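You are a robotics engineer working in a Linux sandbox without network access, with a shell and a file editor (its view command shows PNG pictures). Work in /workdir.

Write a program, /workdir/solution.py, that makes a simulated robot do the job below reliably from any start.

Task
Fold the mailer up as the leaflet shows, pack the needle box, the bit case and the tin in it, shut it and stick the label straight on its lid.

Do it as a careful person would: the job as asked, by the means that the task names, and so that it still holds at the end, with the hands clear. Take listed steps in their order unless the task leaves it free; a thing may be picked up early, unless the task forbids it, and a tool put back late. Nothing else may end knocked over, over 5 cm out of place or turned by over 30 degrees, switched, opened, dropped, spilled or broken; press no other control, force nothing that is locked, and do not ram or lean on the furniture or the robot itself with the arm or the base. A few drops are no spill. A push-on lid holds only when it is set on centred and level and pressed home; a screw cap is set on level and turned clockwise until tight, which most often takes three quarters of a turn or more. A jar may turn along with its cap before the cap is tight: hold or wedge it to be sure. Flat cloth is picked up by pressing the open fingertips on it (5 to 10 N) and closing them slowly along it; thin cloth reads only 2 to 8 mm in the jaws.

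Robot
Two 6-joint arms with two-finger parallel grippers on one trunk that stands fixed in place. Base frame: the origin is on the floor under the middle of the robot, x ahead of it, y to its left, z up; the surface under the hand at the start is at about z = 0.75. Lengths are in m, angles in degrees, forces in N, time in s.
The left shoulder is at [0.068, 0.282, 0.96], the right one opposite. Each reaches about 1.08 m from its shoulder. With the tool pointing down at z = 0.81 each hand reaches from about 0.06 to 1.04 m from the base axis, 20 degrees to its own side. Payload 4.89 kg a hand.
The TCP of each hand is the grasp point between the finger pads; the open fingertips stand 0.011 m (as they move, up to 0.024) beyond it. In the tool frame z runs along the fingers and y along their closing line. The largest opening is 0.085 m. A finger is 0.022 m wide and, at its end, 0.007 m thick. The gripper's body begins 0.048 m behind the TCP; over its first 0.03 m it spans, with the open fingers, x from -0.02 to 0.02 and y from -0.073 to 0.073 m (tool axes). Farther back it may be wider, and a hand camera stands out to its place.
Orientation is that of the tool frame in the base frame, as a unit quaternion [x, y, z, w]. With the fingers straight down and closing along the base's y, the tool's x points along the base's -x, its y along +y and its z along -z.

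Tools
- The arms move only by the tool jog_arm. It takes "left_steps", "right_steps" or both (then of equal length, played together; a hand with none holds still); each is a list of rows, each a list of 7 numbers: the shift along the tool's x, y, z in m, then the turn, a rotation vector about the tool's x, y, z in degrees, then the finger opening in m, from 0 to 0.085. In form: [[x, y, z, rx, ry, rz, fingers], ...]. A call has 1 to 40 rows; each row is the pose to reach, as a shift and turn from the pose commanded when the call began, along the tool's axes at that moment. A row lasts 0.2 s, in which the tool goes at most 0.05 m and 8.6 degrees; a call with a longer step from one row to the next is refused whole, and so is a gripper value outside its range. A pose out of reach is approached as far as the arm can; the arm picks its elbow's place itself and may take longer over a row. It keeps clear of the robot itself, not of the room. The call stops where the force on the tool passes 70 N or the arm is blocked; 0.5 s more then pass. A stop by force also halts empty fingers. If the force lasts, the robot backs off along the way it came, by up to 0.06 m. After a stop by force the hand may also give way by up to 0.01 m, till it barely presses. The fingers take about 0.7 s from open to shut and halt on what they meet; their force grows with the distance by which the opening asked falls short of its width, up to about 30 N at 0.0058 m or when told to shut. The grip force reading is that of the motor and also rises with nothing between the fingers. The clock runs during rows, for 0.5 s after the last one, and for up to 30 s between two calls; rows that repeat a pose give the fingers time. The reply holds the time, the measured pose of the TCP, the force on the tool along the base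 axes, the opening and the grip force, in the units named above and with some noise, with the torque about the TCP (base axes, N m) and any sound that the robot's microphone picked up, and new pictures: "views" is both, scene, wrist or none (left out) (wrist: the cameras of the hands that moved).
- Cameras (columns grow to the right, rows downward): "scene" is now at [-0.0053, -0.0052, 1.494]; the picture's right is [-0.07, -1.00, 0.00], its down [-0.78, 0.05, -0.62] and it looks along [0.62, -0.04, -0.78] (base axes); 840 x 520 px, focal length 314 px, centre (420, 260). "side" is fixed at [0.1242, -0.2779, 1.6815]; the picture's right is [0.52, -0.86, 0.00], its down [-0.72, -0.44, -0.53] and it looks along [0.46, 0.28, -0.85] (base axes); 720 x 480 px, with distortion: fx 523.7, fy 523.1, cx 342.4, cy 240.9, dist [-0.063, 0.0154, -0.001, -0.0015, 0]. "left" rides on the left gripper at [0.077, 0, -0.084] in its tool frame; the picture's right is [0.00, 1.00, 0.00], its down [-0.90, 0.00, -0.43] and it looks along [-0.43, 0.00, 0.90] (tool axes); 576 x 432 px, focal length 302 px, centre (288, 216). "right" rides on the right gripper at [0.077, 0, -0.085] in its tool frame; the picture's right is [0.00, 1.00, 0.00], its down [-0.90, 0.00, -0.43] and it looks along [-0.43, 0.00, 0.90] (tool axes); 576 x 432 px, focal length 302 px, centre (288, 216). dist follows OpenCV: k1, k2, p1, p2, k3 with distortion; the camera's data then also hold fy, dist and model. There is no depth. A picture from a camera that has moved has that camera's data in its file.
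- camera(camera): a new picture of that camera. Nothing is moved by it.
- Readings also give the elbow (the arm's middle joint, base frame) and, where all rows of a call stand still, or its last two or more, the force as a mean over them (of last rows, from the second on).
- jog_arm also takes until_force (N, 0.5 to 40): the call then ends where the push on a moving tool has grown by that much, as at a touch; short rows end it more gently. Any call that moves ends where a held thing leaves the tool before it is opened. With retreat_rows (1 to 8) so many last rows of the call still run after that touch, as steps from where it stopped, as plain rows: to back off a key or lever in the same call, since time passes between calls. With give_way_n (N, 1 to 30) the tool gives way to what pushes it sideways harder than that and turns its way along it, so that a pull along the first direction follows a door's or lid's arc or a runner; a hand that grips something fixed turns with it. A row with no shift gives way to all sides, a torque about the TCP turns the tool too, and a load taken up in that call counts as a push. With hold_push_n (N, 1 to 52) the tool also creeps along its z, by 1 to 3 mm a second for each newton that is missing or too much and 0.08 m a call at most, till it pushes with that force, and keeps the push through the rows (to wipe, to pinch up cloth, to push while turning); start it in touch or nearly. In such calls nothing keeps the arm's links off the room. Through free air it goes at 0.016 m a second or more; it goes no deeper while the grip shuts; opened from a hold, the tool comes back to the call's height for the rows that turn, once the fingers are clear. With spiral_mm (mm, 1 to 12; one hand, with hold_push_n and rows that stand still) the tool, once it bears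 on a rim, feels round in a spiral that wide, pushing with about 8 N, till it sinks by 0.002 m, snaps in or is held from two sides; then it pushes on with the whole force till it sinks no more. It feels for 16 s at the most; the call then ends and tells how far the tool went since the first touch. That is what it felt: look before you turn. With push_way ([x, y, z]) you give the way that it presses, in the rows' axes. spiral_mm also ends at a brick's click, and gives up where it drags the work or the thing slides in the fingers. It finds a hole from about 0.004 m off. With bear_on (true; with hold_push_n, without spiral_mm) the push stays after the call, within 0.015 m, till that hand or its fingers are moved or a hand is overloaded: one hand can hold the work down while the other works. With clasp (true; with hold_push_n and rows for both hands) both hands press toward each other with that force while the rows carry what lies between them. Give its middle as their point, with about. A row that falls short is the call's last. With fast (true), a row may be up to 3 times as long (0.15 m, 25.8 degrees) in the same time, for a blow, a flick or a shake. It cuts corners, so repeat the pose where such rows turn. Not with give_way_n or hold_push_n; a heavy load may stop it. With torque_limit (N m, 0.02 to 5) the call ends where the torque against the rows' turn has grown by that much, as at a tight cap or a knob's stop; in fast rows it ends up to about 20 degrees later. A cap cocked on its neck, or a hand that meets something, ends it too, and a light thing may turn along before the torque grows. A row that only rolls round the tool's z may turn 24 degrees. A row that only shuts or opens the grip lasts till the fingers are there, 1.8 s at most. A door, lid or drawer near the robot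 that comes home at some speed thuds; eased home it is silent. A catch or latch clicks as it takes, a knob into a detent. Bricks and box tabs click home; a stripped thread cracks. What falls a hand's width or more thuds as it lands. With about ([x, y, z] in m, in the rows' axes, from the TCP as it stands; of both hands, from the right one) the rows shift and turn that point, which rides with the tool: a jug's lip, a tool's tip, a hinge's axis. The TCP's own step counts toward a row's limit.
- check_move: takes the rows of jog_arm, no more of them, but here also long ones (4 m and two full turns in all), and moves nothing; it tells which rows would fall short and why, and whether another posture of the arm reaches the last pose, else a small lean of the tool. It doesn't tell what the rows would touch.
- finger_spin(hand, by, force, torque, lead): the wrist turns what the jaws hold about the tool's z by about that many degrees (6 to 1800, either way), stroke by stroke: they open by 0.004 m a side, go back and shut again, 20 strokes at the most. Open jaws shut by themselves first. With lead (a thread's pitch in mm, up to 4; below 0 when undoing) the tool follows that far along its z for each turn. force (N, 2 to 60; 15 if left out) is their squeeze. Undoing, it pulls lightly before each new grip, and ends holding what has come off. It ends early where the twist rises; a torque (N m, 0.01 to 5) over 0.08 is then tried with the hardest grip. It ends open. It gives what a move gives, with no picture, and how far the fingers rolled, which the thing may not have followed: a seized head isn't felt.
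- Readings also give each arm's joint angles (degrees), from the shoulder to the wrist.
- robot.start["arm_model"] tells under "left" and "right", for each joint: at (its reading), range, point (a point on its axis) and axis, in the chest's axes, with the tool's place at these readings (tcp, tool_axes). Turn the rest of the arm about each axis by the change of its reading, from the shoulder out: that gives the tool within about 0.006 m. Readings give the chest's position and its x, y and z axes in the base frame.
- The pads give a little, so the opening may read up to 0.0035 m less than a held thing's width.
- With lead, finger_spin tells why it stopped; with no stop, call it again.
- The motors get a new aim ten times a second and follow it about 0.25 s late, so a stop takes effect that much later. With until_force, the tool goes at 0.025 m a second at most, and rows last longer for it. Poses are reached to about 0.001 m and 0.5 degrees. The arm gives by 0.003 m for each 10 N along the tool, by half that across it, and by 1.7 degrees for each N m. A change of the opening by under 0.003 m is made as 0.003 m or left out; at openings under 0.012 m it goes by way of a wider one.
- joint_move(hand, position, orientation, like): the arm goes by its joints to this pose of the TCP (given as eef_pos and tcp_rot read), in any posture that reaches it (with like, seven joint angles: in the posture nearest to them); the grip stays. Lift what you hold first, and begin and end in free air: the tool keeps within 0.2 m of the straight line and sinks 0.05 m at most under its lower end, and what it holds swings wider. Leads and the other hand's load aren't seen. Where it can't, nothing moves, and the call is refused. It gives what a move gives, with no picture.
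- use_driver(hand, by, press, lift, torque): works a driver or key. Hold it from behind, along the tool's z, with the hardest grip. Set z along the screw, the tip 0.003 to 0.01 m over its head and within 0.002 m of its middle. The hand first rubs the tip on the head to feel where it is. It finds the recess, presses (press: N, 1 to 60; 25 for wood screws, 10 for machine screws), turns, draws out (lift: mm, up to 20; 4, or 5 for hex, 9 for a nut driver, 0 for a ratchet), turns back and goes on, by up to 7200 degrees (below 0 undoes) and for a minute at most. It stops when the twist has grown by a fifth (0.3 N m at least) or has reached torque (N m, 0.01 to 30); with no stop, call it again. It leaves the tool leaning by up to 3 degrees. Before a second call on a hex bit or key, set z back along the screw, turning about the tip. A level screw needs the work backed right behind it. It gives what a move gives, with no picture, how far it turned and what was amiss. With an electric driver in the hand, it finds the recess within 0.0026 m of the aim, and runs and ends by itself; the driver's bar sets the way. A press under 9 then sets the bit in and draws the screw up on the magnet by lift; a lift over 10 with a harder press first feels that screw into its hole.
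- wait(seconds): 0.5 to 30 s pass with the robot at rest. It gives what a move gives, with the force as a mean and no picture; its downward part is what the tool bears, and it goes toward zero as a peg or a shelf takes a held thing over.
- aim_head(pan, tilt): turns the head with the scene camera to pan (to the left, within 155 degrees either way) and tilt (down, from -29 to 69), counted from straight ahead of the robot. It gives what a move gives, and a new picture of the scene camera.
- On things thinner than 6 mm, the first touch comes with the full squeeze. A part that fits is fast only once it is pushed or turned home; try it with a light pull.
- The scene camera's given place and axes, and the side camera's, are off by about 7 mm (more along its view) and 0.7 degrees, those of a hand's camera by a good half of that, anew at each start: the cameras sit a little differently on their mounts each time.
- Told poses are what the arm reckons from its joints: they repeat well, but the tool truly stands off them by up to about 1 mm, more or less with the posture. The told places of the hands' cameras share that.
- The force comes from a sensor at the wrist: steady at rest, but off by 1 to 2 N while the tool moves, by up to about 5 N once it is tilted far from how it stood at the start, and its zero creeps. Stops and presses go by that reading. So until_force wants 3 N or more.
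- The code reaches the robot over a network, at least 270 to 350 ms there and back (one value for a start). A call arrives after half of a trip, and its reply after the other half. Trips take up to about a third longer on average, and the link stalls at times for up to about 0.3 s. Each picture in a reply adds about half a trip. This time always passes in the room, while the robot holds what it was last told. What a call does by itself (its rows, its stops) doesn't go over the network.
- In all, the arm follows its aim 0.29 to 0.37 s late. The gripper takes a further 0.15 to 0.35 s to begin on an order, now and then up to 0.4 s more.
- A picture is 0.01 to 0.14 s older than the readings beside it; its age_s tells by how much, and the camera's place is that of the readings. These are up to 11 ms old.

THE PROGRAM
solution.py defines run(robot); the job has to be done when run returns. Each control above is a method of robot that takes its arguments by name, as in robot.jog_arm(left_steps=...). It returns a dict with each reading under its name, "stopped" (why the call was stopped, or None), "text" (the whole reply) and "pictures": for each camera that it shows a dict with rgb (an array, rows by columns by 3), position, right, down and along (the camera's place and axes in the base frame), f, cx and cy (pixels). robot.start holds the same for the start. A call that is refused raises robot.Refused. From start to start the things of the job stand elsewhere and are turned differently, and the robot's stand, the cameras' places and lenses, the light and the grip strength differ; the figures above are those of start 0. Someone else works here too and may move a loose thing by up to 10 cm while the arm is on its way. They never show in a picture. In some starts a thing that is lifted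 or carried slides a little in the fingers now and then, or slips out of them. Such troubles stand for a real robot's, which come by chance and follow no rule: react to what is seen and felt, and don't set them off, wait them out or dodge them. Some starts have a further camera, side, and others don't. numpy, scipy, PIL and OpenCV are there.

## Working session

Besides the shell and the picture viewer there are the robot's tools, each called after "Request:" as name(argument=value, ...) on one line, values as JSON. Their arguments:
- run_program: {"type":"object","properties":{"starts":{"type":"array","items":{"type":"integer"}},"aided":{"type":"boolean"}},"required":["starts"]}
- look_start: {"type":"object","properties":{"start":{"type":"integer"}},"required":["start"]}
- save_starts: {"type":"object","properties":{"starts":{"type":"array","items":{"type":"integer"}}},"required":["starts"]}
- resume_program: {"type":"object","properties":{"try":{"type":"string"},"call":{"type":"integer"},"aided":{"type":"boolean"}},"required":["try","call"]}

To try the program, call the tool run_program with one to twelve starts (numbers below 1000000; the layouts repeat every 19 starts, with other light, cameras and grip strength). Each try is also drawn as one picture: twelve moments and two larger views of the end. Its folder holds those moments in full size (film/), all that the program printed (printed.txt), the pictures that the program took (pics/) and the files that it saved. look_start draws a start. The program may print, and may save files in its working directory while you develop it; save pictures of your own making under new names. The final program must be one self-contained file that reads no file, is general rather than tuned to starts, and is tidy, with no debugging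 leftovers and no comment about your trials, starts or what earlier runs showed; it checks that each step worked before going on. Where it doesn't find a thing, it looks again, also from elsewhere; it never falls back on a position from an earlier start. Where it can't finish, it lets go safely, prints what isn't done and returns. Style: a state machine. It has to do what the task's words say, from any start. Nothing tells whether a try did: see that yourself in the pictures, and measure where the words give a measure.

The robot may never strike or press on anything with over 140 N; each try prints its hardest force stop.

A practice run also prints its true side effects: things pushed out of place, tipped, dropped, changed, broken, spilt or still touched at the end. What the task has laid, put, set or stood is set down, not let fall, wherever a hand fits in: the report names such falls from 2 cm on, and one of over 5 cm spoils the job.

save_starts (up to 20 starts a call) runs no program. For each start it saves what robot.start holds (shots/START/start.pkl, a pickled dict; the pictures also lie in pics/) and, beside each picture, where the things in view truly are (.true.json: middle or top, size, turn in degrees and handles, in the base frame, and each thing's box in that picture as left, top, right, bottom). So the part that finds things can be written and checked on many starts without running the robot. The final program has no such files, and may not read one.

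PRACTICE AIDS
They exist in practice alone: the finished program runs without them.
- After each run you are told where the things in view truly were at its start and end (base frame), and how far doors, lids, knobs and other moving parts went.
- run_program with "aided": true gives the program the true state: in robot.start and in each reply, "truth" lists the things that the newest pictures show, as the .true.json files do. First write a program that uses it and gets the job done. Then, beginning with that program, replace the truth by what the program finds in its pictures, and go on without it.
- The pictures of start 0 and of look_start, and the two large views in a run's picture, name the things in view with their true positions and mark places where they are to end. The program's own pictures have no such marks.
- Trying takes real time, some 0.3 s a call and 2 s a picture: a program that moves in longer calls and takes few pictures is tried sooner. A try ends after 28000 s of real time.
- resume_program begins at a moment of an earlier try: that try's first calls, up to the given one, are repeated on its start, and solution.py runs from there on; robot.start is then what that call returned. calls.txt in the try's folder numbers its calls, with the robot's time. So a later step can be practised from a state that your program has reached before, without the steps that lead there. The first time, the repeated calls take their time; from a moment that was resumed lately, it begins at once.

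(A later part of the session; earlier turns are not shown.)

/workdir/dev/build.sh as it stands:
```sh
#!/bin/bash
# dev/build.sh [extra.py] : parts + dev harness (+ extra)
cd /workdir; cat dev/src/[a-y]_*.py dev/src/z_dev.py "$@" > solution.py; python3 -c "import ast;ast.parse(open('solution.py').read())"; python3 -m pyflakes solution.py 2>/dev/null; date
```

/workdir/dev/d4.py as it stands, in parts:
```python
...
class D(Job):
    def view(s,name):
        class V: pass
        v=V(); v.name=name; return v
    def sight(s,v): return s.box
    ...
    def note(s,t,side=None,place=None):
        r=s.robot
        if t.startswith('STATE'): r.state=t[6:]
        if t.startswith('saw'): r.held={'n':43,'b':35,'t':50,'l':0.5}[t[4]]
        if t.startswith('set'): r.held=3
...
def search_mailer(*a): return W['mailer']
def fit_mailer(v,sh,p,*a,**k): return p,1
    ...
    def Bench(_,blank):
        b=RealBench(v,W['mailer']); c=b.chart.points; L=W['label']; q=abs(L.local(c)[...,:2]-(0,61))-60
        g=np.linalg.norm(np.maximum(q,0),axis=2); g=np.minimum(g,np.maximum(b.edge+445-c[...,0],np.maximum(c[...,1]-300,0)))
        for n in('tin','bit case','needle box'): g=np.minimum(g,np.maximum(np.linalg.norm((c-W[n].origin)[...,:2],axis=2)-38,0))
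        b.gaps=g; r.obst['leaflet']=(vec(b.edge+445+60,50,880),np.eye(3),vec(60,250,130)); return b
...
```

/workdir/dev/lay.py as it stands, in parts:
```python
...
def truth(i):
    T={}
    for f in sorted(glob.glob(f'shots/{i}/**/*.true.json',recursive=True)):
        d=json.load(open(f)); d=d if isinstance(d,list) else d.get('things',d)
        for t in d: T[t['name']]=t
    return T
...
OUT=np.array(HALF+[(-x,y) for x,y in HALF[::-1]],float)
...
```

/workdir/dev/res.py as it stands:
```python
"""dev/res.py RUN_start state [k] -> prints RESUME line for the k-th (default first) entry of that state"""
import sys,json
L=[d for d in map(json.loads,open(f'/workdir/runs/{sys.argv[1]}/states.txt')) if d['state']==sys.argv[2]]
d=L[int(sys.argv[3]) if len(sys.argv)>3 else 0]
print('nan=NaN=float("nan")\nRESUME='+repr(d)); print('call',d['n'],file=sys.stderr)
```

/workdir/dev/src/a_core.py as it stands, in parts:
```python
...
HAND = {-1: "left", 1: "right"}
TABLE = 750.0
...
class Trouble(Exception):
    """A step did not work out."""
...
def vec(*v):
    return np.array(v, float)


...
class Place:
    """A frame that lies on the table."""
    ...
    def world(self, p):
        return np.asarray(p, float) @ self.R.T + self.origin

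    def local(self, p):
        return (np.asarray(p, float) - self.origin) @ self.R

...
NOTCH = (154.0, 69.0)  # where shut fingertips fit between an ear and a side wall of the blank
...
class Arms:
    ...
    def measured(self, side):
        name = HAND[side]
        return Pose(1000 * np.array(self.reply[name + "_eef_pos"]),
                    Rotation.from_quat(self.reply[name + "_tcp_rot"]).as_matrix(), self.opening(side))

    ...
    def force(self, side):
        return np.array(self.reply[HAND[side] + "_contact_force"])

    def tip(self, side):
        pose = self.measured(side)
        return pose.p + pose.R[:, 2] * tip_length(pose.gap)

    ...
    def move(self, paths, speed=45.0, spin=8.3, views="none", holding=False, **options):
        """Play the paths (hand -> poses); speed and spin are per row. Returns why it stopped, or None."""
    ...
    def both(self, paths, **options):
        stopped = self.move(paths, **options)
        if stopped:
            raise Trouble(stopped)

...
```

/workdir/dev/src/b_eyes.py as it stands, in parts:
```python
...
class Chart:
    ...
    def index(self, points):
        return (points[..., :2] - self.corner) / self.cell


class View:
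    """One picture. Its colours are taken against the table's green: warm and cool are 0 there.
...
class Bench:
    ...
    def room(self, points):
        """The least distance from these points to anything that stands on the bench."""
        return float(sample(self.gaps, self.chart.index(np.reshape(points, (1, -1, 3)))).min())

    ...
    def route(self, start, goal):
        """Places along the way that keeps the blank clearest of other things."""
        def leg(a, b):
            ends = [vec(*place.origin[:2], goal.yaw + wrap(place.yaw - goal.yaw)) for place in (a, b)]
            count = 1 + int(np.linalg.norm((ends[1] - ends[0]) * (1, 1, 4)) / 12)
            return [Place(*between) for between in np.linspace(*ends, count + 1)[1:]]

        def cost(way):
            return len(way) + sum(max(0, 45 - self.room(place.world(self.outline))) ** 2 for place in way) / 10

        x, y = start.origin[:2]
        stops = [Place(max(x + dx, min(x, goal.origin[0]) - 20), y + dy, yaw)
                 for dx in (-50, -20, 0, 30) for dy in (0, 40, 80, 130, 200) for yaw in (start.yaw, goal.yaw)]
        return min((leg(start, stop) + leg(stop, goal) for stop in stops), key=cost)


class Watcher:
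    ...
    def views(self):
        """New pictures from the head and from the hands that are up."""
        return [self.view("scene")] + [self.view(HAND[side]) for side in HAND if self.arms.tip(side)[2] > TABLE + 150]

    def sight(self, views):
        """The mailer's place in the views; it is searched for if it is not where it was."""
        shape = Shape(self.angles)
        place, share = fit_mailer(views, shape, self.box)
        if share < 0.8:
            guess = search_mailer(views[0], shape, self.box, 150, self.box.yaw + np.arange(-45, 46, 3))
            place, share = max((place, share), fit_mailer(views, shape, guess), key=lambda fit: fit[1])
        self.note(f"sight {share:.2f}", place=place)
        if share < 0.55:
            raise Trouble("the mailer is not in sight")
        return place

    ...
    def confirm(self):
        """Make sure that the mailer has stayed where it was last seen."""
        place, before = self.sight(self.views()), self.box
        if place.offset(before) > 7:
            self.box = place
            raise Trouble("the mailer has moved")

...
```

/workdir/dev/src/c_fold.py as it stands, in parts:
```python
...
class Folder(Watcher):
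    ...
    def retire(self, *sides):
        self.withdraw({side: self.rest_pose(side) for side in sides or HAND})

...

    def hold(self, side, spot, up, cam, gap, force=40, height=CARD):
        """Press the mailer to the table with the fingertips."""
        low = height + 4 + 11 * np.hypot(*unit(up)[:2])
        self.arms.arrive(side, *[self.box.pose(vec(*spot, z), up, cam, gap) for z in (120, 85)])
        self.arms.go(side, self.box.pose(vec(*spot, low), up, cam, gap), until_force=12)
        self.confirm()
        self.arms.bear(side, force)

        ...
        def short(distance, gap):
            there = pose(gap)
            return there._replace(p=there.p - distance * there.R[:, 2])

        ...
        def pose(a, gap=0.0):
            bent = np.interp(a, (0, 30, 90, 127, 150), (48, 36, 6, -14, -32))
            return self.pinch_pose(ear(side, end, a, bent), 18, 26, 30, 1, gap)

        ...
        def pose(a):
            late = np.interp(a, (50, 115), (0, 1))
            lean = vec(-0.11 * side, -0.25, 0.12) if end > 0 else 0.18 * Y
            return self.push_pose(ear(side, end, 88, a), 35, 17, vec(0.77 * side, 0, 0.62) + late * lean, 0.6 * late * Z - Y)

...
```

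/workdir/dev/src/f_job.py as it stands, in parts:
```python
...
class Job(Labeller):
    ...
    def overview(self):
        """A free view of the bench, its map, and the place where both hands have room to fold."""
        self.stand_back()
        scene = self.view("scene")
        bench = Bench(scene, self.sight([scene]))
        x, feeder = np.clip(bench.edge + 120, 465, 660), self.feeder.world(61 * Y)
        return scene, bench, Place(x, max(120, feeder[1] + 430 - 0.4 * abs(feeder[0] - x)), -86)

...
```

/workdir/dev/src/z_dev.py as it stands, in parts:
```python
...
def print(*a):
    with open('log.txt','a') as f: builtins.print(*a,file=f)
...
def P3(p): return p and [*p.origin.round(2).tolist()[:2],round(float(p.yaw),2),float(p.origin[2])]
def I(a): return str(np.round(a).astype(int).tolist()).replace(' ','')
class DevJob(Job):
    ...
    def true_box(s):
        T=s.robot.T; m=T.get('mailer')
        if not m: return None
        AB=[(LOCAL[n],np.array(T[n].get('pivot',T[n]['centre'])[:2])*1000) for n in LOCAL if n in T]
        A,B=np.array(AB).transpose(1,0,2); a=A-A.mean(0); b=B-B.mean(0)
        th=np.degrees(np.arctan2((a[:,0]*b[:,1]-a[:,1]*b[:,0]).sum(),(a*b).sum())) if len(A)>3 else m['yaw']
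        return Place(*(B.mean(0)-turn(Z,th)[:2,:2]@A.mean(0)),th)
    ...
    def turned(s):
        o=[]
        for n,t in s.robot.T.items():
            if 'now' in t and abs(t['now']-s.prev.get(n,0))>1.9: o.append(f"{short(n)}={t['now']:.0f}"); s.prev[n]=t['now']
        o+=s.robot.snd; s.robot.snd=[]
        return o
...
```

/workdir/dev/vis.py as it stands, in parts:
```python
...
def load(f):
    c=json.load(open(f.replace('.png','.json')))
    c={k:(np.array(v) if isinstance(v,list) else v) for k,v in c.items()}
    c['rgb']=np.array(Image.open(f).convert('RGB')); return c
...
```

```bash
cd /workdir && dev/build.sh && cat dev/d4.py | head -80 && ls runs | tail -30
```

```text
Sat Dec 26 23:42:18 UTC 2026
"""Dry run of the whole state machine with fake vision."""
import sys,glob,inspect; sys.path.insert(0,'dev')
from dry import *
from lay import truth
from scipy.spatial import cKDTree
from PIL import Image
import json
exec(''.join(open(f).read() for f in sorted(glob.glob('/workdir/dev/src/[a-y]_*.py'))))
RealBench=Bench; RealView=View
def cloud(angles,box):
    P=[]
    for pn,o in panels_of(angles):
        if np.isnan(pn.u).any() or np.isnan(pn.o).any(): continue
        o=np.array(o,np.float32); g=np.mgrid[0:200:4,-100:101:4].reshape(2,-1).T.astype(float)
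        m=filled((210,220),[o[:,::-1]+(105,2)]); g=g[m[(g[:,0]+2).astype(int),(g[:,1]+105).astype(int)]>0]
        P.append(pn.o+g[:,:1]*pn.u+g[:,1:]*pn.e)
    return cKDTree(box.world(np.vstack(P)))
class R(Fake):
    job=None; key=None; panels=False
    def aim_head(s,**k): return s.reply()
    def check(s,hs):
        Fake.check(s,hs); j=s.job
        if not s.panels or not j.box: return
        key=(str(sorted(map(str,j.angles.items()))),j.box.yaw,tuple(j.box.origin))
        if key!=s.key: s.key=key; s.tree=cloud(j.angles,j.box)
        for h in hs:
            P=s.bod[h]; d=s.tree.query(P[:,:3],distance_upper_bound=90)[0]-P[:,3]-1.5
            s.low(h[0]+':card',d[P[:,4]==0].min()+6)
            if s.free: s.low(h[0]+':pad',d[P[:,4]==1].min()+7)
    def jog_arm(s,**k):
        st=[f for f in inspect.stack(0)[1:9]]; names=[f.function for f in st]; s.free='withdraw' in names or 'arrive' in names
        r=Fake.jog_arm(s,**k)
        f=[f for f in st if f.function not in('move','go','both','arrive','withdraw','retire','carry','grip','touch','bear')]
        s.report(f'{s.state} {f[0].function}:{f[0].lineno}'+(f'<{f[1].function}' if len(f)>1 else ''),THR)
        if 'seat_tabs' in names: r['heard']='click'
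        return r
class D(Job):
    def view(s,name):
        class V: pass
        v=V(); v.name=name; return v
    def sight(s,v): return s.box
    def measure(s,crease,c):
        s.angles[crease]={'wall':84,'outer':90,'wing':95,'flap':56,'lid':91}[crease[0] if type(crease)==tuple else crease]; return s.angles[crease]
    def note(s,t,side=None,place=None):
        r=s.robot
        if t.startswith('STATE'): r.state=t[6:]
        if t.startswith('saw'): r.held={'n':43,'b':35,'t':50,'l':0.5}[t[4]]
        if t.startswith('set'): r.held=3
    def set_down(s,p): W[s.load[0].name]=p; Job.set_down(s,p)
    def put_in(s,x,z): W[s.load[0].name]=Place(*s.box.world(vec(x,3,0))[:2],0); Job.put_in(s,x,z)
    def lay_label(s): Job.lay_label(s); W['label']=Place(*s.box.world(vec(20,0,0))[:2],s.box.yaw)
def find(v,item,c,span,floor=TABLE): p=W[item.name]; return Place(*p.origin[:2],wrap(p.yaw,180),floor)
def search_mailer(*a): return W['mailer']
def fit_mailer(v,sh,p,*a,**k): return p,1
THR=int(sys.argv[1]); 
for st in map(int,sys.argv[3:]):
    T=truth(st); W={n:Place(t['centre'][0]*1000,t['centre'][1]*1000,t['yaw']) for n,t in T.items() if 'centre' in t and 'yaw' in t}
    import pickle; S=pickle.load(open(f'shots/{st}/start.pkl','rb'))
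    v=RealView('scene',S['pictures']['scene'],defaultdict(lambda:np.zeros(7)))
    def Bench(_,blank):
        b=RealBench(v,W['mailer']); c=b.chart.points; L=W['label']; q=abs(L.local(c)[...,:2]-(0,61))-60
        g=np.linalg.norm(np.maximum(q,0),axis=2); g=np.minimum(g,np.maximum(b.edge+445-c[...,0],np.maximum(c[...,1]-300,0)))
        for n in('tin','bit case','needle box'): g=np.minimum(g,np.maximum(np.linalg.norm((c-W[n].origin)[...,:2],axis=2)-38,0))
        b.gaps=g; r.obst['leaflet']=(vec(b.edge+445+60,50,880),np.eye(3),vec(60,250,130)); return b
    r=R(S); r.panels=sys.argv[2]=='p'; j=r.job=D(r); L=W['label']; r.obst[".feeder"]=(L.world(vec(0,61,37)),L.R,vec(60,59,37))
    print('##',st); print('  end',work(j,'survey'),round(r.t),j.box.origin)
026_start15
027_start13
027_start3
027_start4
027_start5
027_start9
028_start17
029_start13
029_start15
029_start17
029_start18
029_start2
029_start9
030_start13
030_start15
030_start17
030_start18
030_start2
030_start5
030_start7
030_start9
031_start1
031_start12
031_start13
031_start15
031_start17
031_start2
031_start5
031_start9
032_start13
```

```bash
cd /workdir && cat runs/031_start13/log.txt | cut -c1-220 | head -60; ls runs/032*; cat runs/032*/log.txt | cut -c1-200 | head -80
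```

```text
[0|0] STATE survey
[17|12] calibrated 0.99 err 0.7 0.0 -0.2
[17|12] STATE clear
[23|14] sight 0.98 err 0.7 0.6 -0.5
[27|16] saw needle box err [1,-1,0]
[29|18] saw needle box err [1,-1,0]
[43|24] set needle box l[-518,-459,7] F[0,0,1] g44
[47|27] STATE clear
[49|29] sight 0.98 err 0.7 0.5 -0.5
[52|31] saw bit case err [1,-1,0]
[54|33] saw bit case err [0,-1,-1]
[66|39] set bit case l[-590,-362,6] F[-1,0,1] g36
[70|42] STATE clear
[72|44] sight 0.98 err 0.7 0.5 -0.5
[79|47] saw tin err [2,-1,0]
[81|49] saw tin err [3,-1,0]
[95|55] set tin l[-662,-265,7] F[0,0,0] g50
[99|58] STATE clear
[101|60] sight 0.98 err 0.7 0.5 -0.5
[101|60] STATE square
[103|62] sight 0.98 err 0.7 0.5 -0.5
[108|66] sight 0.98 err 1.1 -0.2 -0.5
[112|68] sight 0.97 err 0.6 0.3 -0.5
[116|70] to slide l[-160,-77,0] F[0,-1,3] g0
Could not slide the blank to a free place: stopped in row 6 (right hand): the force on the tool passed its limit at 70 N (the readings are from after the stop); the commanded pose is now the measured one
[118|72] trouble l[-159,-81,0] F[0,-1,2] g0 M[-5,0,0] STOP:stopped in row 6 (right hand): the force on the tool passed its limit 
[126|76] STATE square
[130|78] sight 0.98 err 0.3 0.5 -0.4
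[134|82] sight 0.98 err 0.7 0.0 -0.4
[138|84] sight 0.97 err 0.2 0.5 -0.4
[142|86] to slide l[-161,-76,0] F[0,-2,5] g0
Could not slide the blank to a free place: stopped in row 15 (right hand): the force on the tool passed its limit at 70 N (the readings are from after the stop); the commanded pose is now the measured one
[147|88] trouble l[-194,-109,1] F[0,0,0] g0 M[-43,-24,0] STOP:stopped in row 15 (right hand): the force on the tool passed its limit
[154|92] STATE square
[158|94] sight 0.98 err 0.3 0.0 -0.3
[163|98] sight 0.89 err 1.1 -0.2 -0.3
[167|100] sight 0.98 err 0.4 0.3 -0.3
[171|102] to slide l[-161,-75,0] F[0,-2,8] g0
Could not slide the blank to a free place: stopped in row 11 (left hand): the force on the tool passed its limit at 70 N (the readings are from after the stop); the commanded pose is now the measured one
[183|105] trouble l[-221,-312,0] F[3,-2,5] g0 M[-150,-161,41] STOP:stopped in row 11 (left hand): the force on the tool passed its limit 
[192|109] STATE square
[195|111] sight 0.99 err 0.7 0.6 0.3
[200|115] sight 0.29 err 9.5 -1.2 -0.1
Could not slide the blank to a free place: the mailer is not in sight
[200|115] trouble l[-226,-46,190] F[1,0,0] g85 M[-151,-161,41]
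END square
calls.txt
film
film.png
log.txt
pics
printed.txt
solution.py
states.txt
[102|60] STATE square
[103|62] sight 0.98 err 0.8 0.4 -0.5
[108|66] sight 0.98 err 1.3 -0.1 -0.5
down [522,15,1] F[-1,0,5] T[0.0, -0.1, 0.0] [455,-334,-4] F[0,0,3] T[-0.0, 0.0, -0.0]
way [[489.14, -150.86, -124.65], [489.14, -114.5, -117.28], [489.14, -78.14, -109.92], [489.14, -41.77, -102.56], [489.14, -5.41, -95.2], [489.14, 30.95, -87.84], [478.8, 74.31, -86.0], [465.0, 120.0,
0 stopped in row 7 (right hand): the force [509,32,2] F[-2,1,3] T[0.0, 0.0, -0.0] [463,-309,-4] F[0,2,3] T[0.1, -0.1, 0.0]
[119|73] stop r[145,68,0] F[-2,-1,3] g0 M[-9,3,-1]
0 stopped in row 4 (left hand): the force  [518,19,3] F[1,-2,2] T[-0.1, 0.0, 0.0] [460,-315,-7] F[0,0,7] T[-0.1, 0.0, 0.0]
[123|78] stop r[152,70,-1] F[0,0,7] g0 M[-3,5,0]
0 stopped in row 3 (left hand): the force  [518,19,3] F[0,0,1] T[0.0, -0.0, 0.0] [460,-315,-6] F[1,0,1] T[0.1, -0.0, 0.0]
[127|83] stop r[152,70,-1] F[-1,0,1] g0 M[-3,5,0]
0 stopped in row 4 (right hand): the force [518,20,3] F[-4,3,6] T[0.0, 0.0, 0.0] [462,-313,-5] F[1,2,3] T[0.1, -0.0, -0.0]
[131|88] stop r[149,69,-1] F[-2,0,3] g0 M[-5,3,0]
0 stopped in row 2 (left hand): the force  [519,18,3] F[0,0,0] T[-0.0, -0.0, 0.0] [462,-313,-5] F[-1,0,0] T[-0.0, -0.1, 0.0]
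[134|93] stop r[149,70,-1] F[0,-1,0] g0 M[-4,3,0]
0 stopped in row 4 (right hand): the force [517,20,2] F[-1,2,3] T[0.1, 0.0, -0.0] [461,-313,-6] F[0,1,4] T[0.1, -0.1, -0.0]
[138|98] stop r[149,69,-1] F[-1,-1,4] g0 M[-5,3,0]
0 stopped in row 2 (left hand): the force  [518,19,3] F[0,0,0] T[-0.1, -0.0, 0.0] [460,-314,-6] F[-1,0,6] T[-0.0, 0.0, -0.1]
[142|103] stop r[151,69,-1] F[1,-1,6] g0 M[-4,3,0]
0 stopped in row 4 (right hand): the force [517,20,2] F[-1,3,3] T[0.1, 0.0, -0.0] [461,-312,-4] F[0,1,1] T[0.0, -0.1, -0.0]
[146|108] stop r[149,69,0] F[-1,-1,1] g0 M[-5,2,0]
[146|109] slid r[431,-34,0] F[-1,0,1] g0 M[269,10,-39]
Traceback (most recent call last):
  File "solution.py", line 1373, in run
    try: left=work(job,state)
              ~~~~^^^^^^^^^^^
  File "solution.py", line 1284, in work
    state, job.attempt = STATES[state].action(job) or STATES[state].then, 0
                         ~~~~~~~~~~~~~~~~~~~~^^^^^
  File "solution.py", line 1127, in square
    self.slide(way, max(HAND, key=lambda diagonal: min(
    ~~~~~~~~~~^^^^^^^^^^^^^^^^^^^^^^^^^^^^^^^^^^^^^^^^^
  File "solution.py", line 1396, in slide
    raise RuntimeError
RuntimeError

END CRASH
```

```bash
cd /workdir && tail -32 runs/032_start13/solution.py | cut -c1-260; cat runs/032_start13/log.txt | sed -n 5p; cat runs/032_start13/printed.txt | tail -30; cat dev/lay.py
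```

```text
def run(robot):
    global AIDED
    AIDED='truth' in robot.start; job=DevJob(Tap(robot,RESUME['n'] if RESUME else 0)); state='survey'
    if RESUME:
        R=RESUME; state=R['state']; job.attempt=R['attempt']; job.box=Place(*R['box']); job.feeder=Place(*R['feeder'])
        job.angles={tuple(k) if type(k)==list else k:v for k,v in R['angles']}; job.mounts.update({k:np.array(v) for k,v in R['mounts'].items()})
        job.places={i:Place(*R['places'][i.name]) for i in(NEEDLES,BITS,TIN) if i.name in R['places']}
    try: left=work(job,state)
    except Exception: left='CRASH'; print(traceback.format_exc())
    print('END',left); builtins.print('left undone:',left)
nan=NaN=float("nan")
RESUME={'n': 60, 'state': 'square', 'attempt': 0, 'box': [489.82, -159.58, -126.53, 750.0], 'feeder': [436.36, -461.37, -97.77, 826.0], 'angles': [], 'mounts': {'scene': [-7.331, 2.037, -4.823, 0.152, 0.156, 0.422, 0.305], 'left': [-2.356, 0.027, 11.834, 0.18,
def slide(self, way, diagonal):
    arms = self.arms
    def poses(*stations):
        return {side: [place.pose(side * vec(NOTCH[0] + slack, diagonal * (NOTCH[1] + slack), 0) + z * Z, Z, -Y) for place, slack, z in stations] for side in HAND}
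    arms.both(poses((self.box, 7, 120), (self.box, 7, 28)))
    arms.both(poses((self.box, 7, 4)), until_force=6)
    arms.both(poses((self.box, 7, -2), (self.box, 7, -2)), speed=3)
    def show(t):
        print(t,*[f"{I(arms.tip(s)*[1,1,10]-[0,0,7500])} F{I(arms.force(s))} T{np.round(arms.reply[HAND[s]+'_ft_torque'],1).tolist()}" for s in HAND])
    show('down'); print('way',[P3(p)[:3] for p in way[::4]])
    k=0; n=0
    while k<len(way) and n<8:
        st=arms.move(poses(*[(place, 0, -2) for place in way[k:k+3]]), speed=7, spin=2, until_force=14, views='none')
        show(f'{k} {st and st[:40]}')
        if st:
            n+=1; self.view('scene'); self.view('right'); self.view('left'); self.box=way[k]; self.note('stop',1)
        else: k+=3
    self.box=way[-1]; self.note('slid',1)
    raise RuntimeError
DevJob.slide=slide
way [[489.14, -150.86, -124.65], [489.14, -114.5, -117.28], [489.14, -78.14, -109.92], [489.14, -41.77, -102.56], [489.14, -5.41, -95.2], [489.14, 30.95, -87.84], [478.8, 74.31, -86.0], [465.0, 120.0, -86.0]]
left undone: CRASH
import json,glob,numpy as np,cv2
def truth(i):
    T={}
    for f in sorted(glob.glob(f'shots/{i}/**/*.true.json',recursive=True)):
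        d=json.load(open(f)); d=d if isinstance(d,list) else d.get('things',d)
        for t in d: T[t['name']]=t
    return T
HALF=[(0,-122.5),(95,-122.5),(120,-119),(144,-105),(144,-57),(166,-56),(166,-51),(242,-48),(242,48),(166,51),(166,56),(144,57),(144,105),(120,119),(95,124),(118,135),(146,168),(146,199),(87,221),(82,270),(62,289.5),(0,289.5)]
OUT=np.array(HALF+[(-x,y) for x,y in HALF[::-1]],float)
if __name__=='__main__':
    im=np.full((4*260,5*320,3),255,np.uint8); k=0.36
    for i in range(19):
        T=truth(i); m=T['mailer']; a=np.radians(m['yaw']); R=np.array([[np.cos(a),-np.sin(a)],[np.sin(a),np.cos(a)]]); o=np.array(m['centre'][:2])
        c=np.array([160+320*(i%5),150+260*(i//5)]); px=lambda P:np.round(c+np.array(P)*[k,-k]).astype(np.int32)
        cv2.fillPoly(im,[px(OUT)],(140,180,210)); cv2.putText(im,f"{i} x{o[0]:.2f} y{o[1]:.2f} {m['yaw']+90:.0f}",tuple(map(int,c+[-150,100])),0,0.5,(0,0,0))
        for n,col in(('label feeder',(70,70,70)),('label',(200,200,200)),('needle box',(255,0,0)),('bit case',(0,200,220)),('tin',(0,0,255))):
            if n not in T: continue
            t=T[n]; b=np.radians(t['yaw']); Q=np.array([[np.cos(b),-np.sin(b)],[np.sin(b),np.cos(b)]])
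            P=(np.array([[1,1],[1,-1],[-1,-1],[-1,1]])*np.array(t['size'][:2])/2)@Q.T+t['centre'][:2]
            cv2.fillPoly(im,[px((P-o)@R*1000)],col)
    cv2.imwrite('/tmp/m.png',im)
```

View /workdir/runs/032_start13/film.png

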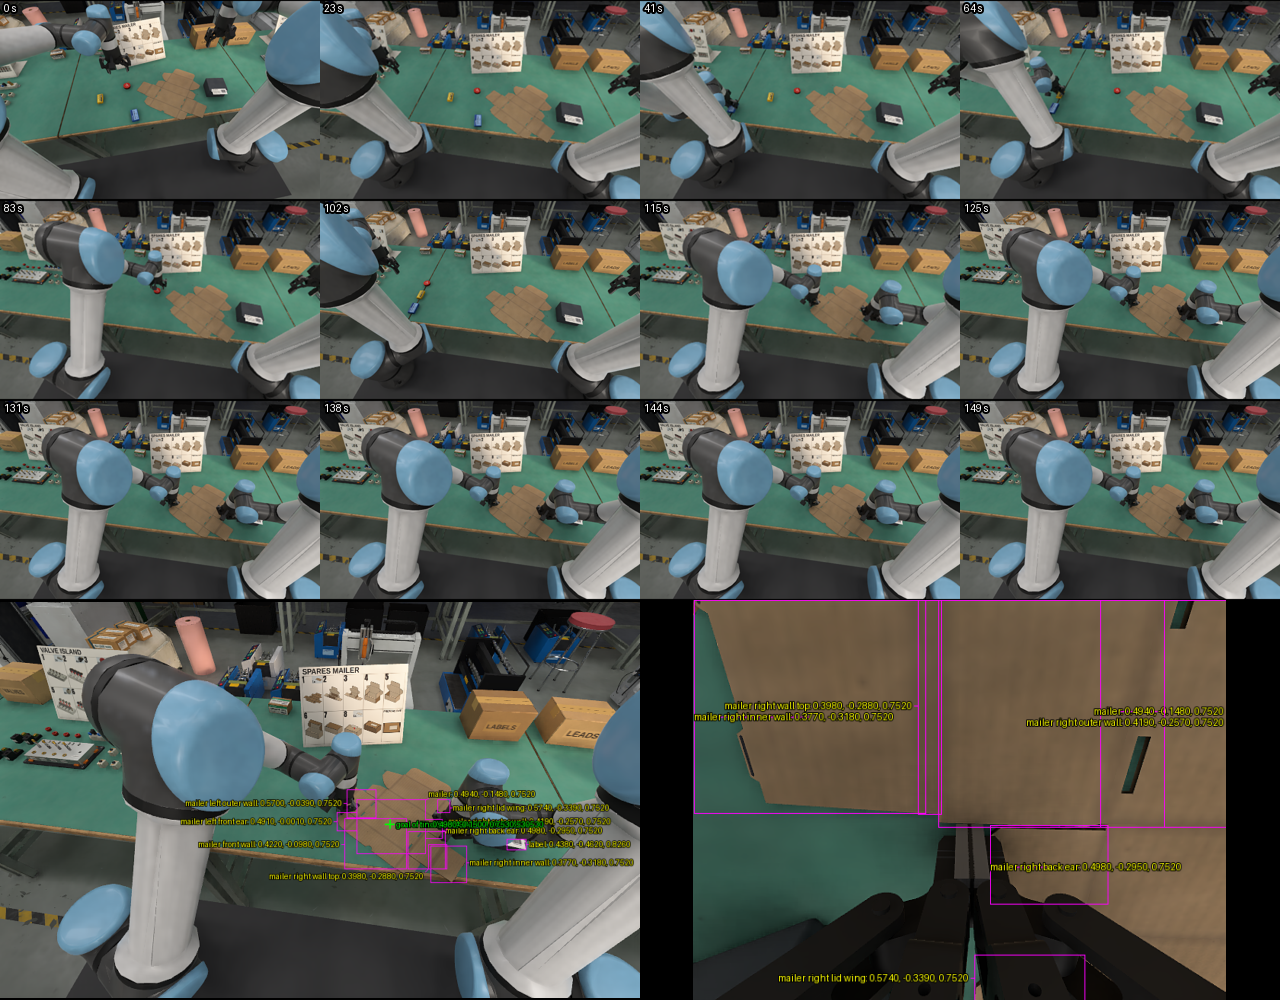

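```bash
cd /workdir && grep -n "square\|slid\|Could not slide\|trouble" runs/031_start1/log.txt | cut -c1-200 | head -24; cat > /tmp/e.py <<'E'
import sys,glob,pickle; sys.path.insert(0,'dev')
from lay import truth,OUT
exec(''.join(open(f).read() for f in sorted(glob.glob('/workdir/dev/src/[a-y]_*.py'))))
for st in range(19):
    T=truth(st); m=T['mailer']; b=Place(m['centre'][0]*1000,m['centre'][1]*1000,m['yaw'])
    S=pickle.load(open(f'shots/{st}/start.pkl','rb')); v=View('scene',S['pictures']['scene'],defaultdict(lambda:np.zeros(7)))
    B=Bench(v,b); W=b.world(np.c_[OUT,0*OUT[:,0]])
    print(st,'edge',B.edge,'blank',b.origin[:2].round(),round(b.yaw),'minx',W[:,0].min().round(),'maxx',W[:,0].max().round(),[ (n,t['centre'],t.get('size')) for n,t in T.items() if 'bench' in n or 'table' in n or 'leaflet' in n])
print(list(T))
E
python3 /tmp/e.py
```

```text
15:[70|44] STATE square
19:Could not slide the blank to a free place: stopped in row 3 (left hand): the force on the tool passed its limit at 70 N (the readings are from after the stop); the commanded pose is now the measure
20:[85|54] trouble l[-162,-77,0] F[0,2,1] g0 STOP:stopped in row 3 (left hand): the force on the tool passed its limit a
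21:[92|58] STATE square
25:[107|68] to slide l[-161,-75,0] F[-1,0,6] g0
26:Could not slide the blank to a free place: stopped in row 4 (left hand): the force on the tool passed its limit at 70 N (the readings are from after the stop); the commanded pose is now the measure
27:[109|70] trouble l[-155,-71,0] F[0,1,1] g0 STOP:stopped in row 4 (left hand): the force on the tool passed its limit a
28:[117|74] STATE square
32:[132|84] to slide l[-161,-76,0] F[-1,-1,8] g0
33:Could not slide the blank to a free place: stopped in row 4 (left hand): the force on the tool passed its limit at 70 N (the readings are from after the stop); the commanded pose is now the measure
34:[134|86] trouble l[-155,-69,0] F[-1,-4,14] g0 STOP:stopped in row 4 (left hand): the force on the tool passed its limit a
35:[142|90] STATE square
39:[158|100] to slide l[-161,-76,0] F[-1,-1,7] g0
40:[162|102] slid r[156,69,0] F[5,-5,8] g0 M[3,-7,-1]
103:[628|327] trouble l[-82,2,45] F[-1,0,6] g42 M[0,2,1] LIW=109 LBE=86 LFE=86 LOW=57 LWT=9
110:[665|347] trouble l[-75,1,51] F[-1,-1,5] g43 LBE=87 LFE=87
117:[700|367] trouble l[-75,1,51] F[2,-2,5] g44 LBE=87 LFE=87
124:[735|387] trouble l[-75,1,50] F[1,-2,7] g44 LBE=87 LFE=87
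0 edge 430.0 blank [ 626. -102.] -77 minx 483.0 maxx 922.0 []
1 edge 340.0 blank [449.  74.] -94 minx 320.0 maxx 742.0 []
2 edge 540.0 blank [743.  28.] -99 minx 607.0 maxx 1039.0 []
3 edge 480.0 blank [621. 134.] -99 minx 485.0 maxx 917.0 []
4 edge 395.0 blank [556. -55.] -92 minx 430.0 maxx 847.0 []
5 edge 430.0 blank [612.  31.] -99 minx 476.0 maxx 908.0 []
6 edge 495.0 blank [700.  72.] -71 minx 548.0 maxx 994.0 []
7 edge 445.0 blank [683. -43.] -55 minx 505.0 maxx 956.0 []
8 edge 490.0 blank [672. -54.] -90 minx 550.0 maxx 962.0 []
9 edge 380.0 blank [548.   4.] -56 minx 373.0 maxx 823.0 []
10 edge 340.0 blank [515. -89.] -97 minx 382.0 maxx 810.0 [('mailer leaflet', [0.915, -0.021, 0.883], [0.42, 0.193, 0.265])]
11 edge 335.0 blank [503. -57.] -122 minx 334.0 maxx 781.0 []
12 edge 335.0 blank [521.  69.] -82 minx 386.0 maxx 816.0 []
13 edge 340.0 blank [ 490. -159.] -126 minx 309.0 maxx 761.0 []
14 edge 545.0 blank [672. -15.] -111 minx 518.0 maxx 964.0 []
15 edge 505.0 blank [632. -62.] -87 minx 505.0 maxx 924.0 []
16 edge 395.0 blank [540. -85.] -95 minx 410.0 maxx 834.0 []
17 edge 380.0 blank [494. 116.] -78 minx 353.0 maxx 790.0 []
18 edge 455.0 blank [627.  -1.] -72 minx 477.0 maxx 921.0 []
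['mailer', 'needle box', 'mailer inside', 'bit case', 'tin', 'label', 'label feeder', 'mailer right front ear', 'mailer left inner wall', 'mailer right outer wall', 'mailer right wall top', 'mailer front wall', 'mailer right inner wall', 'mailer left wall top', 'mailer left outer wall', 'mailer right back ear']
```

```bash
cd /workdir && python3 dev/res.py 031_start13 square > /tmp/x.py; cat >> /tmp/x.py <<'E'
def slide(self, way, diagonal):
    arms = self.arms
    def poses(*stations):
        return {side: [place.pose(side * vec(NOTCH[0] + sx, diagonal * (NOTCH[1] + sy), 0) + z * Z, Z, -Y) for place, sx, sy, z in stations] for side in HAND}
    def show(t):
        self.view('scene'); T=self.robot.T; b=self.true_box()
        print(t,*[f"{I(b.local(arms.tip(s))*[1,1,10])} F{I(arms.force(s)@b.R)}" for s in HAND],P3(b)[:3],[(short(n),round(v['centre'][2]*1000-750)) for n,v in T.items() if n.startswith('mailer ') and 'wall' in n or n=='mailer lid'],self.turned())
    b=self.box
    arms.both(poses((b, 7, 7, 120), (b, 7, 7, 28)))
    arms.both(poses((b, 7, 7, 4)), until_force=6)
    arms.both(poses((b, 7, 7, -2), (b, 7, 7, -2)), speed=3)
    show('down')
    arms.both(poses(*[(b, 0, 0, -1)]*3), speed=3); show('0')
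    arms.both(poses(*[(b, -6, -1.5, -1)]*3), speed=3); show('-6')
    arms.both(poses(*[(b, -9, -1.5, -1)]*3), speed=3); show('-9')
    arms.both(poses(*[(b, -9, -1.5, 3)]*3), speed=3); show('up')
    for k in range(0,len(way),6):
        st=arms.move(poses(*[(place, -9, -1.5, 3) for place in way[k:k+6]]), speed=7, spin=2, until_force=25)
        show(f'{k} {st and st[:40]}')
        if st: break
    else:
        b=way[-1]
        arms.both(poses((b,-9,-1.5,0),(b,4,4,0),(b,4,4,30)),speed=5); show('off')
    raise RuntimeError
DevJob.slide=slide
E
dev/build.sh /tmp/x.py
```

```text
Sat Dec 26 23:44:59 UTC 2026call 60
```

Request:
resume_program(try="031_start13", call=60, aided=true)

```text
start 13: the program ran to its end; ended at 152 s after 30 calls; force stops 0; side effects: none; picture: runs/033_start13/film.png
truly, at the start (base frame, m): mailer middle [0.49, -0.159, 0.752], turned -126.0 degrees; needle box middle [0.393, 0.087, 0.759], turned 7.0 degrees; mailer inside top [0.493, -0.162, 0.753], turned -126.0 degrees; bit case middle [0.557, 0.31, 0.758], turned -174.0 degrees; tin middle [0.641, 0.129, 0.758], turned 26.0 degrees; label middle [0.438, -0.462, 0.826], turned -98.0 degrees; mailer left inner wall middle [0.612, 0.007, 0.752], turned to -0.0 degrees (shut 90.0, open 0.0); mailer left front ear middle [0.491, -0.012, 0.752], turned to 0.0 degrees (shut 90.0, open 0.0); mailer left wall top middle [0.591, -0.022, 0.752], turned to -0.0 degrees (shut 90.0, open 0.0); label feeder middle [0.498, -0.47, 0.787], turned -98.0 degrees; mailer left outer wall middle [0.568, -0.052, 0.752], turned to 0.0 degrees (shut 90.0, open 0.0); mailer right lid wing middle [0.564, -0.353, 0.751], turned to 0.0 degrees (shut 90.0, open 0.0); mailer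 right back ear middle [0.489, -0.306, 0.752], turned to -0.0 degrees (shut 90.0, open 0.0); mailer tuck flap middle [0.697, -0.312, 0.751], turned to 0.0 degrees (shut 90.0, open 0.0); mailer lid middle [0.631, -0.263, 0.751], turned to 0.0 degrees (shut 90.0, open 0.0); mailer left back ear middle [0.63, -0.115, 0.752], turned to -0.0 degrees (shut 90.0, open 0.0)
truly, at the end (base frame, m): mailer middle [0.47, -0.057, 0.751], turned -103.0 degrees; needle box middle [0.43, 0.53, 0.759], turned 0.0 degrees; mailer inside top [0.474, -0.058, 0.753], turned -103.0 degrees; bit case middle [0.55, 0.53, 0.758], turned -180.0 degrees; tin middle [0.668, 0.53, 0.758], turned 31.0 degrees; label middle [0.438, -0.462, 0.826], turned -98.0 degrees; mailer back wall middle [0.555, -0.077, 0.751], turned to -0.0 degrees (shut 90.0, open 0.0); mailer left back ear middle [0.581, 0.039, 0.752], turned to 0.0 degrees (shut 90.0, open 0.0); mailer lid middle [0.639, -0.097, 0.752], turned to 0.0 degrees (shut 90.0, open 0.0); mailer left outer wall middle [0.5, 0.072, 0.752], turned to 0.0 degrees (shut 90.0, open 0.0); mailer left lid wing middle [0.665, 0.012, 0.752], turned to 0.0 degrees (shut 90.0, open 0.0); mailer left wall top middle [0.509, 0.108, 0.752], turned to 0.0 degrees (shut 90.0, open 0.0); mailer right back ear middle [0.527, -0.192, 0.752], turned to 0.4 degrees (shut 90.0, open 0.0); mailer front wall middle [0.384, -0.037, 0.752], turned to 0.4 degrees (shut 90.0, open 0.0); mailer left front ear middle [0.413, 0.079, 0.752], turned to -0.0 degrees (shut 90.0, open 0.0); mailer left inner wall middle [0.517, 0.144, 0.752], turned to 0.0 degrees (shut 90.0, open 0.0)
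truly, parts that move: mailer left inner wall turns from 90 (shut) to 0 (open) degrees: -0 at the start, -0 to -0 on the way, 0 at the end; mailer left front ear turns from 90 (shut) to 0 (open) degrees: 0 at the start, 0 to 2.4 on the way, -0 at the end; mailer left wall top turns from 90 (shut) to 0 (open) degrees: -0 at the start, -0 to -0 on the way, 0 at the end; mailer left outer wall turns from 90 (shut) to 0 (open) degrees: 0 at the start, 0 to 0 on the way, 0 at the end; mailer right lid wing turns from 90 (shut) to 0 (open) degrees: 0 at the start, 0 to 0 on the way, 0 at the end; mailer right back ear turns from 90 (shut) to 0 (open) degrees: -0 at the start, -0 to 4.4 on the way, 0.4 at the end; mailer tuck flap turns from 90 (shut) to 0 (open) degrees: 0 at the start, 0 to 0 on the way, 0 at the end; mailer lid turns from 90 (shut) to 0 (open) degrees: 0 at the start, -0.3 to 0 on the way, 0 at the end
left undone: CRASH
```

```bash
cd /workdir && cat runs/033*/log.txt | cut -c1-330 | head -24
```

```text
[102|60] STATE square
[103|62] sight 0.98 err 0.8 0.5 -0.5
[108|66] sight 0.98 err 1.3 -0.2 -0.5
down [-160,-77,2] F[0,-1,4] [162,74,-5] F[0,0,3] [490.0, -159.0, -126.0] [('RWT', 2), ('LWT', 2), ('ROW', 2), ('LOW', 2), ('RIW', 2), ('LIW', 2)] []
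0 [-153,-70,3] F[-1,-2,3] [155,68,-4] F[0,0,-1] [490.0, -159.0, -126.0] [('RWT', 2), ('ROW', 2), ('LWT', 2), ('LOW', 2), ('RIW', 2), ('LIW', 2)] []
-6 [-150,-70,3] F[-6,-4,3] [150,67,-3] F[7,3,0] [490.15, -159.71, -126.14] [('ROW', 2), ('RWT', 2), ('LOW', 2), ('LWT', 2), ('RIW', 2), ('LIW', 2), ('FW', 2)] []
-9 [-149,-70,4] F[-13,-5,3] [150,67,-4] F[13,6,0] [490.43, -159.67, -125.91] [('ROW', 2), ('RWT', 2), ('LOW', 2), ('LWT', 2), ('RIW', 2), ('LIW', 2), ('FW', 2)] []
up [-149,-69,25] F[-11,-6,0] [150,66,32] F[11,5,0] [489.99, -159.84, -125.53] [('ROW', 2), ('RWT', 2), ('LOW', 2), ('LWT', 2), ('RIW', 2), ('LIW', 2), ('FW', 2)] ['LFE=2', 'RBE=4']
0 None [-149,-69,22] F[-9,-5,0] [150,65,34] F[11,5,0] [478.3, -105.32, -114.35] [('ROW', 2), ('RWT', 2), ('LOW', 2), ('LWT', 2), ('RIW', 2), ('LIW', 2), ('FW', 2)] []
6 None [-149,-67,31] F[0,0,0] [145,62,35] F[0,0,0] [466.33, -53.04, -102.65] [('ROW', 2), ('RWT', 2), ('LOW', 1), ('LWT', 1), ('RIW', 2), ('LIW', 2), ('BW', 2)] ['LFE=-0', 'RBE=0']
12 None [-186,-117,37] F[1,0,0] [79,64,30] F[0,0,0] [466.33, -53.04, -102.65] [('BW', 2), ('ROW', 2), ('RWT', 2), ('LWT', 1), ('LIW', 2), ('LOW', 1), ('L', 2)] []
18 None [-230,-149,40] F[0,-1,0] [10,65,31] F[0,0,0] [466.4, -53.0, -102.68] [('BW', 2), ('L', 2), ('ROW', 2), ('LIW', 2), ('FW', 2), ('LOW', 1)] []
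24 None [-288,-148,39] F[0,0,0] [-49,66,37] F[0,0,0] [466.31, -52.97, -102.79] [('BW', 2), ('LOW', 1), ('L', 2), ('LWT', 1), ('FW', 2), ('LIW', 2)] []
off [-302,-162,304] F[0,0,0] [-42,72,307] F[0,-1,0] [469.72, -56.95, -103.0] [('BW', 1), ('L', 2), ('LOW', 2), ('LWT', 2), ('FW', 2), ('LIW', 2)] []
Traceback (most recent call last):
  File "solution.py", line 1373, in run
    try: left=work(job,state)
              ~~~~^^^^^^^^^^^
  File "solution.py", line 1284, in work
    state, job.attempt = STATES[state].action(job) or STATES[state].then, 0
                         ~~~~~~~~~~~~~~~~~~~~^^^^^
  File "solution.py", line 1127, in square
    self.slide(way, max(HAND, key=lambda diagonal: min(
    ~~~~~~~~~~^^^^^^^^^^^^^^^^^^^^^^^^^^^^^^^^^^^^^^^^^
```

```bash
cd /workdir
python3 - <<'E'
import re
p='dev/src/c_fold.py'; s=open(p).read()
a=s.index("    def slide(self"); b=s.index("    def hold(self")
s=s[:a]+'''    def slide(self, way, diagonal):
        """Stand the fingertips in two opposite notches of the flat blank and take it along the way.

        Where an overhanging corner catches on the bench's edge, they clamp the blank and lift it on a bit.
        """
        arms, loose, snug, clamped = self.arms, (7, 7), (0, 0), (-8, -1.5)

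        def poses(*stations):
            return {side: [place.pose(side * vec(*(1, diagonal) * np.add(NOTCH, slack), 0) + z * Z, Z, -Y)
                           for place, slack, z in stations] for side in HAND}

        def miss(place):
            return sum(np.linalg.norm(there[0].p - arms.measured(side).p) for side, there in poses((place, snug, 0)).items())

        arms.both(poses((self.box, loose, 120), (self.box, loose, 28)))
        self.confirm()
        arms.both(poses((self.box, loose, 4)), until_force=6)
        arms.both(poses(*[(self.box, loose, -2)] * 2), speed=3)
        for _ in range(6):
            self.note("to slide", -1)
            if max(arms.tip(side)[2] for side in HAND) > TABLE + 1.2:
                raise Trouble("the fingertips are not down in the notches")
            way = [self.box, *way]
            caught = arms.move(poses(*[(place, snug, -2) for place in way]), speed=7, spin=2, until_force=16)
            k = int(np.argmin([miss(place) for place in way]))
            self.box = way[k]
            if not caught:
                break
            self.note("caught", 1)
            back, on, way = way[max(0, k - 1)], way[k:k + 7], way[k + 7:]
            self.box = on[-1]
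            arms.both(poses((back, snug, -1), *[(back, clamped, z) for z in (-1, -1, 7, 7)],
                            *[(place, clamped, 7) for place in on], *[(self.box, clamped, z) for z in (7, -2, -2)],
                            (self.box, snug, -2)), speed=5, spin=2)
        self.note("slid", 1)
        arms.both(poses((self.box, (4, 4), -2), (self.box, (4, 4), 30)), speed=10)
        self.retire()

'''+s[b:]
open(p,'w').write(s)
p='dev/src/b_eyes.py'; s=open(p).read()
s=s.replace('''        """Places along the way that keeps the blank clearest of other things."""''','''        """Places along the way that keeps the blank on the bench and clearest of other things."""''')
s=s.replace("(1, 1, 4)) / 12)","(1, 1, 4)) / 4.5)")
s=s.replace('''            return len(way) + sum(max(0, 45 - self.room(place.world(self.outline))) ** 2 for place in way) / 10
''','''            outlines = [place.world(self.outline) for place in way[::3]]
            return sum(10 + max(0, 45 - self.room(outline)) ** 2 + max(0, self.edge - outline[:, 0].min()) ** 2
                       for outline in outlines)
''')
s=s.replace('''        if share < 0.8:
            guess = search_mailer(views[0], shape, self.box, 150, self.box.yaw + np.arange(-45, 46, 3))
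            place, share = max((place, share), fit_mailer(views, shape, guess), key=lambda fit: fit[1])
''','''        for least, span, swing in (0.8, 150, 45), (0.55, 400, 90):
            if share < least:
                guess = search_mailer(views[0], shape, self.box, span, self.box.yaw + np.arange(-swing, swing + 1, 3))
                place, share = max((place, share), fit_mailer(views, shape, guess), key=lambda fit: fit[1])
''')
open(p,'w').write(s)
p='dev/src/f_job.py'; s=open(p).read()
s=s.replace('''        bench = Bench(scene, self.sight([scene]))
''','''        self.box = self.sight([scene])
        bench = Bench(scene, self.box)
''')
open(p,'w').write(s)
E
dev/build.sh; time python3 dev/d4.py 8 p 13 1 14 2>&1 | cut -c1-200 | head -70
```

```text
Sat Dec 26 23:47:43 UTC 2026
## 13
  [329] right ears seize:739<square_wall: r:card=6
  [330] right ears seize:740<square_wall: r:card=6
  [378] right side roll_side:826<side: r:card=3
  [382] right side roll_side:826<side: r:card=2
  [385] right side seat_tabs:838<side: r:card=6
  [387] right side seat_tabs:840<side: r:card=5
  [434] left side roll_side:826<side: l:card=3
  [438] left side roll_side:826<side: l:card=2
  [441] left side seat_tabs:838<side: l:card=6
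  [443] left side seat_tabs:840<side: l:card=5
  end None 736 [465. 120. 750.]
## 1
  [292] right ears seize:739<square_wall: r:card=6
  [293] right ears seize:740<square_wall: r:card=6
  [342] right side roll_side:826<side: r:card=3
  [346] right side roll_side:826<side: r:card=2
  [348] right side seat_tabs:838<side: r:card=6
  [350] right side seat_tabs:840<side: r:card=5
  [398] left side roll_side:826<side: l:card=3
  [402] left side roll_side:826<side: l:card=2
  [404] left side seat_tabs:838<side: l:card=6
  [406] left side seat_tabs:840<side: l:card=5
  end None 700 [465.         126.50637603 750.        ]
## 14
  [318] right ears seize:739<square_wall: r:card=6
  [319] right ears seize:740<square_wall: r:card=6
  [367] right side roll_side:826<side: r:card=3
  [372] right side roll_side:826<side: r:card=2
  [374] right side seat_tabs:838<side: r:card=6
  [376] right side seat_tabs:840<side: r:card=5
  [423] left side roll_side:826<side: l:card=3
  [428] left side roll_side:826<side: l:card=2
  [430] left side seat_tabs:838<side: l:card=6
  [432] left side seat_tabs:840<side: l:card=5
  end None 725 [660. 120. 750.]
real	0m28.373s
user	0m27.434s
sys	0m0.224s
```

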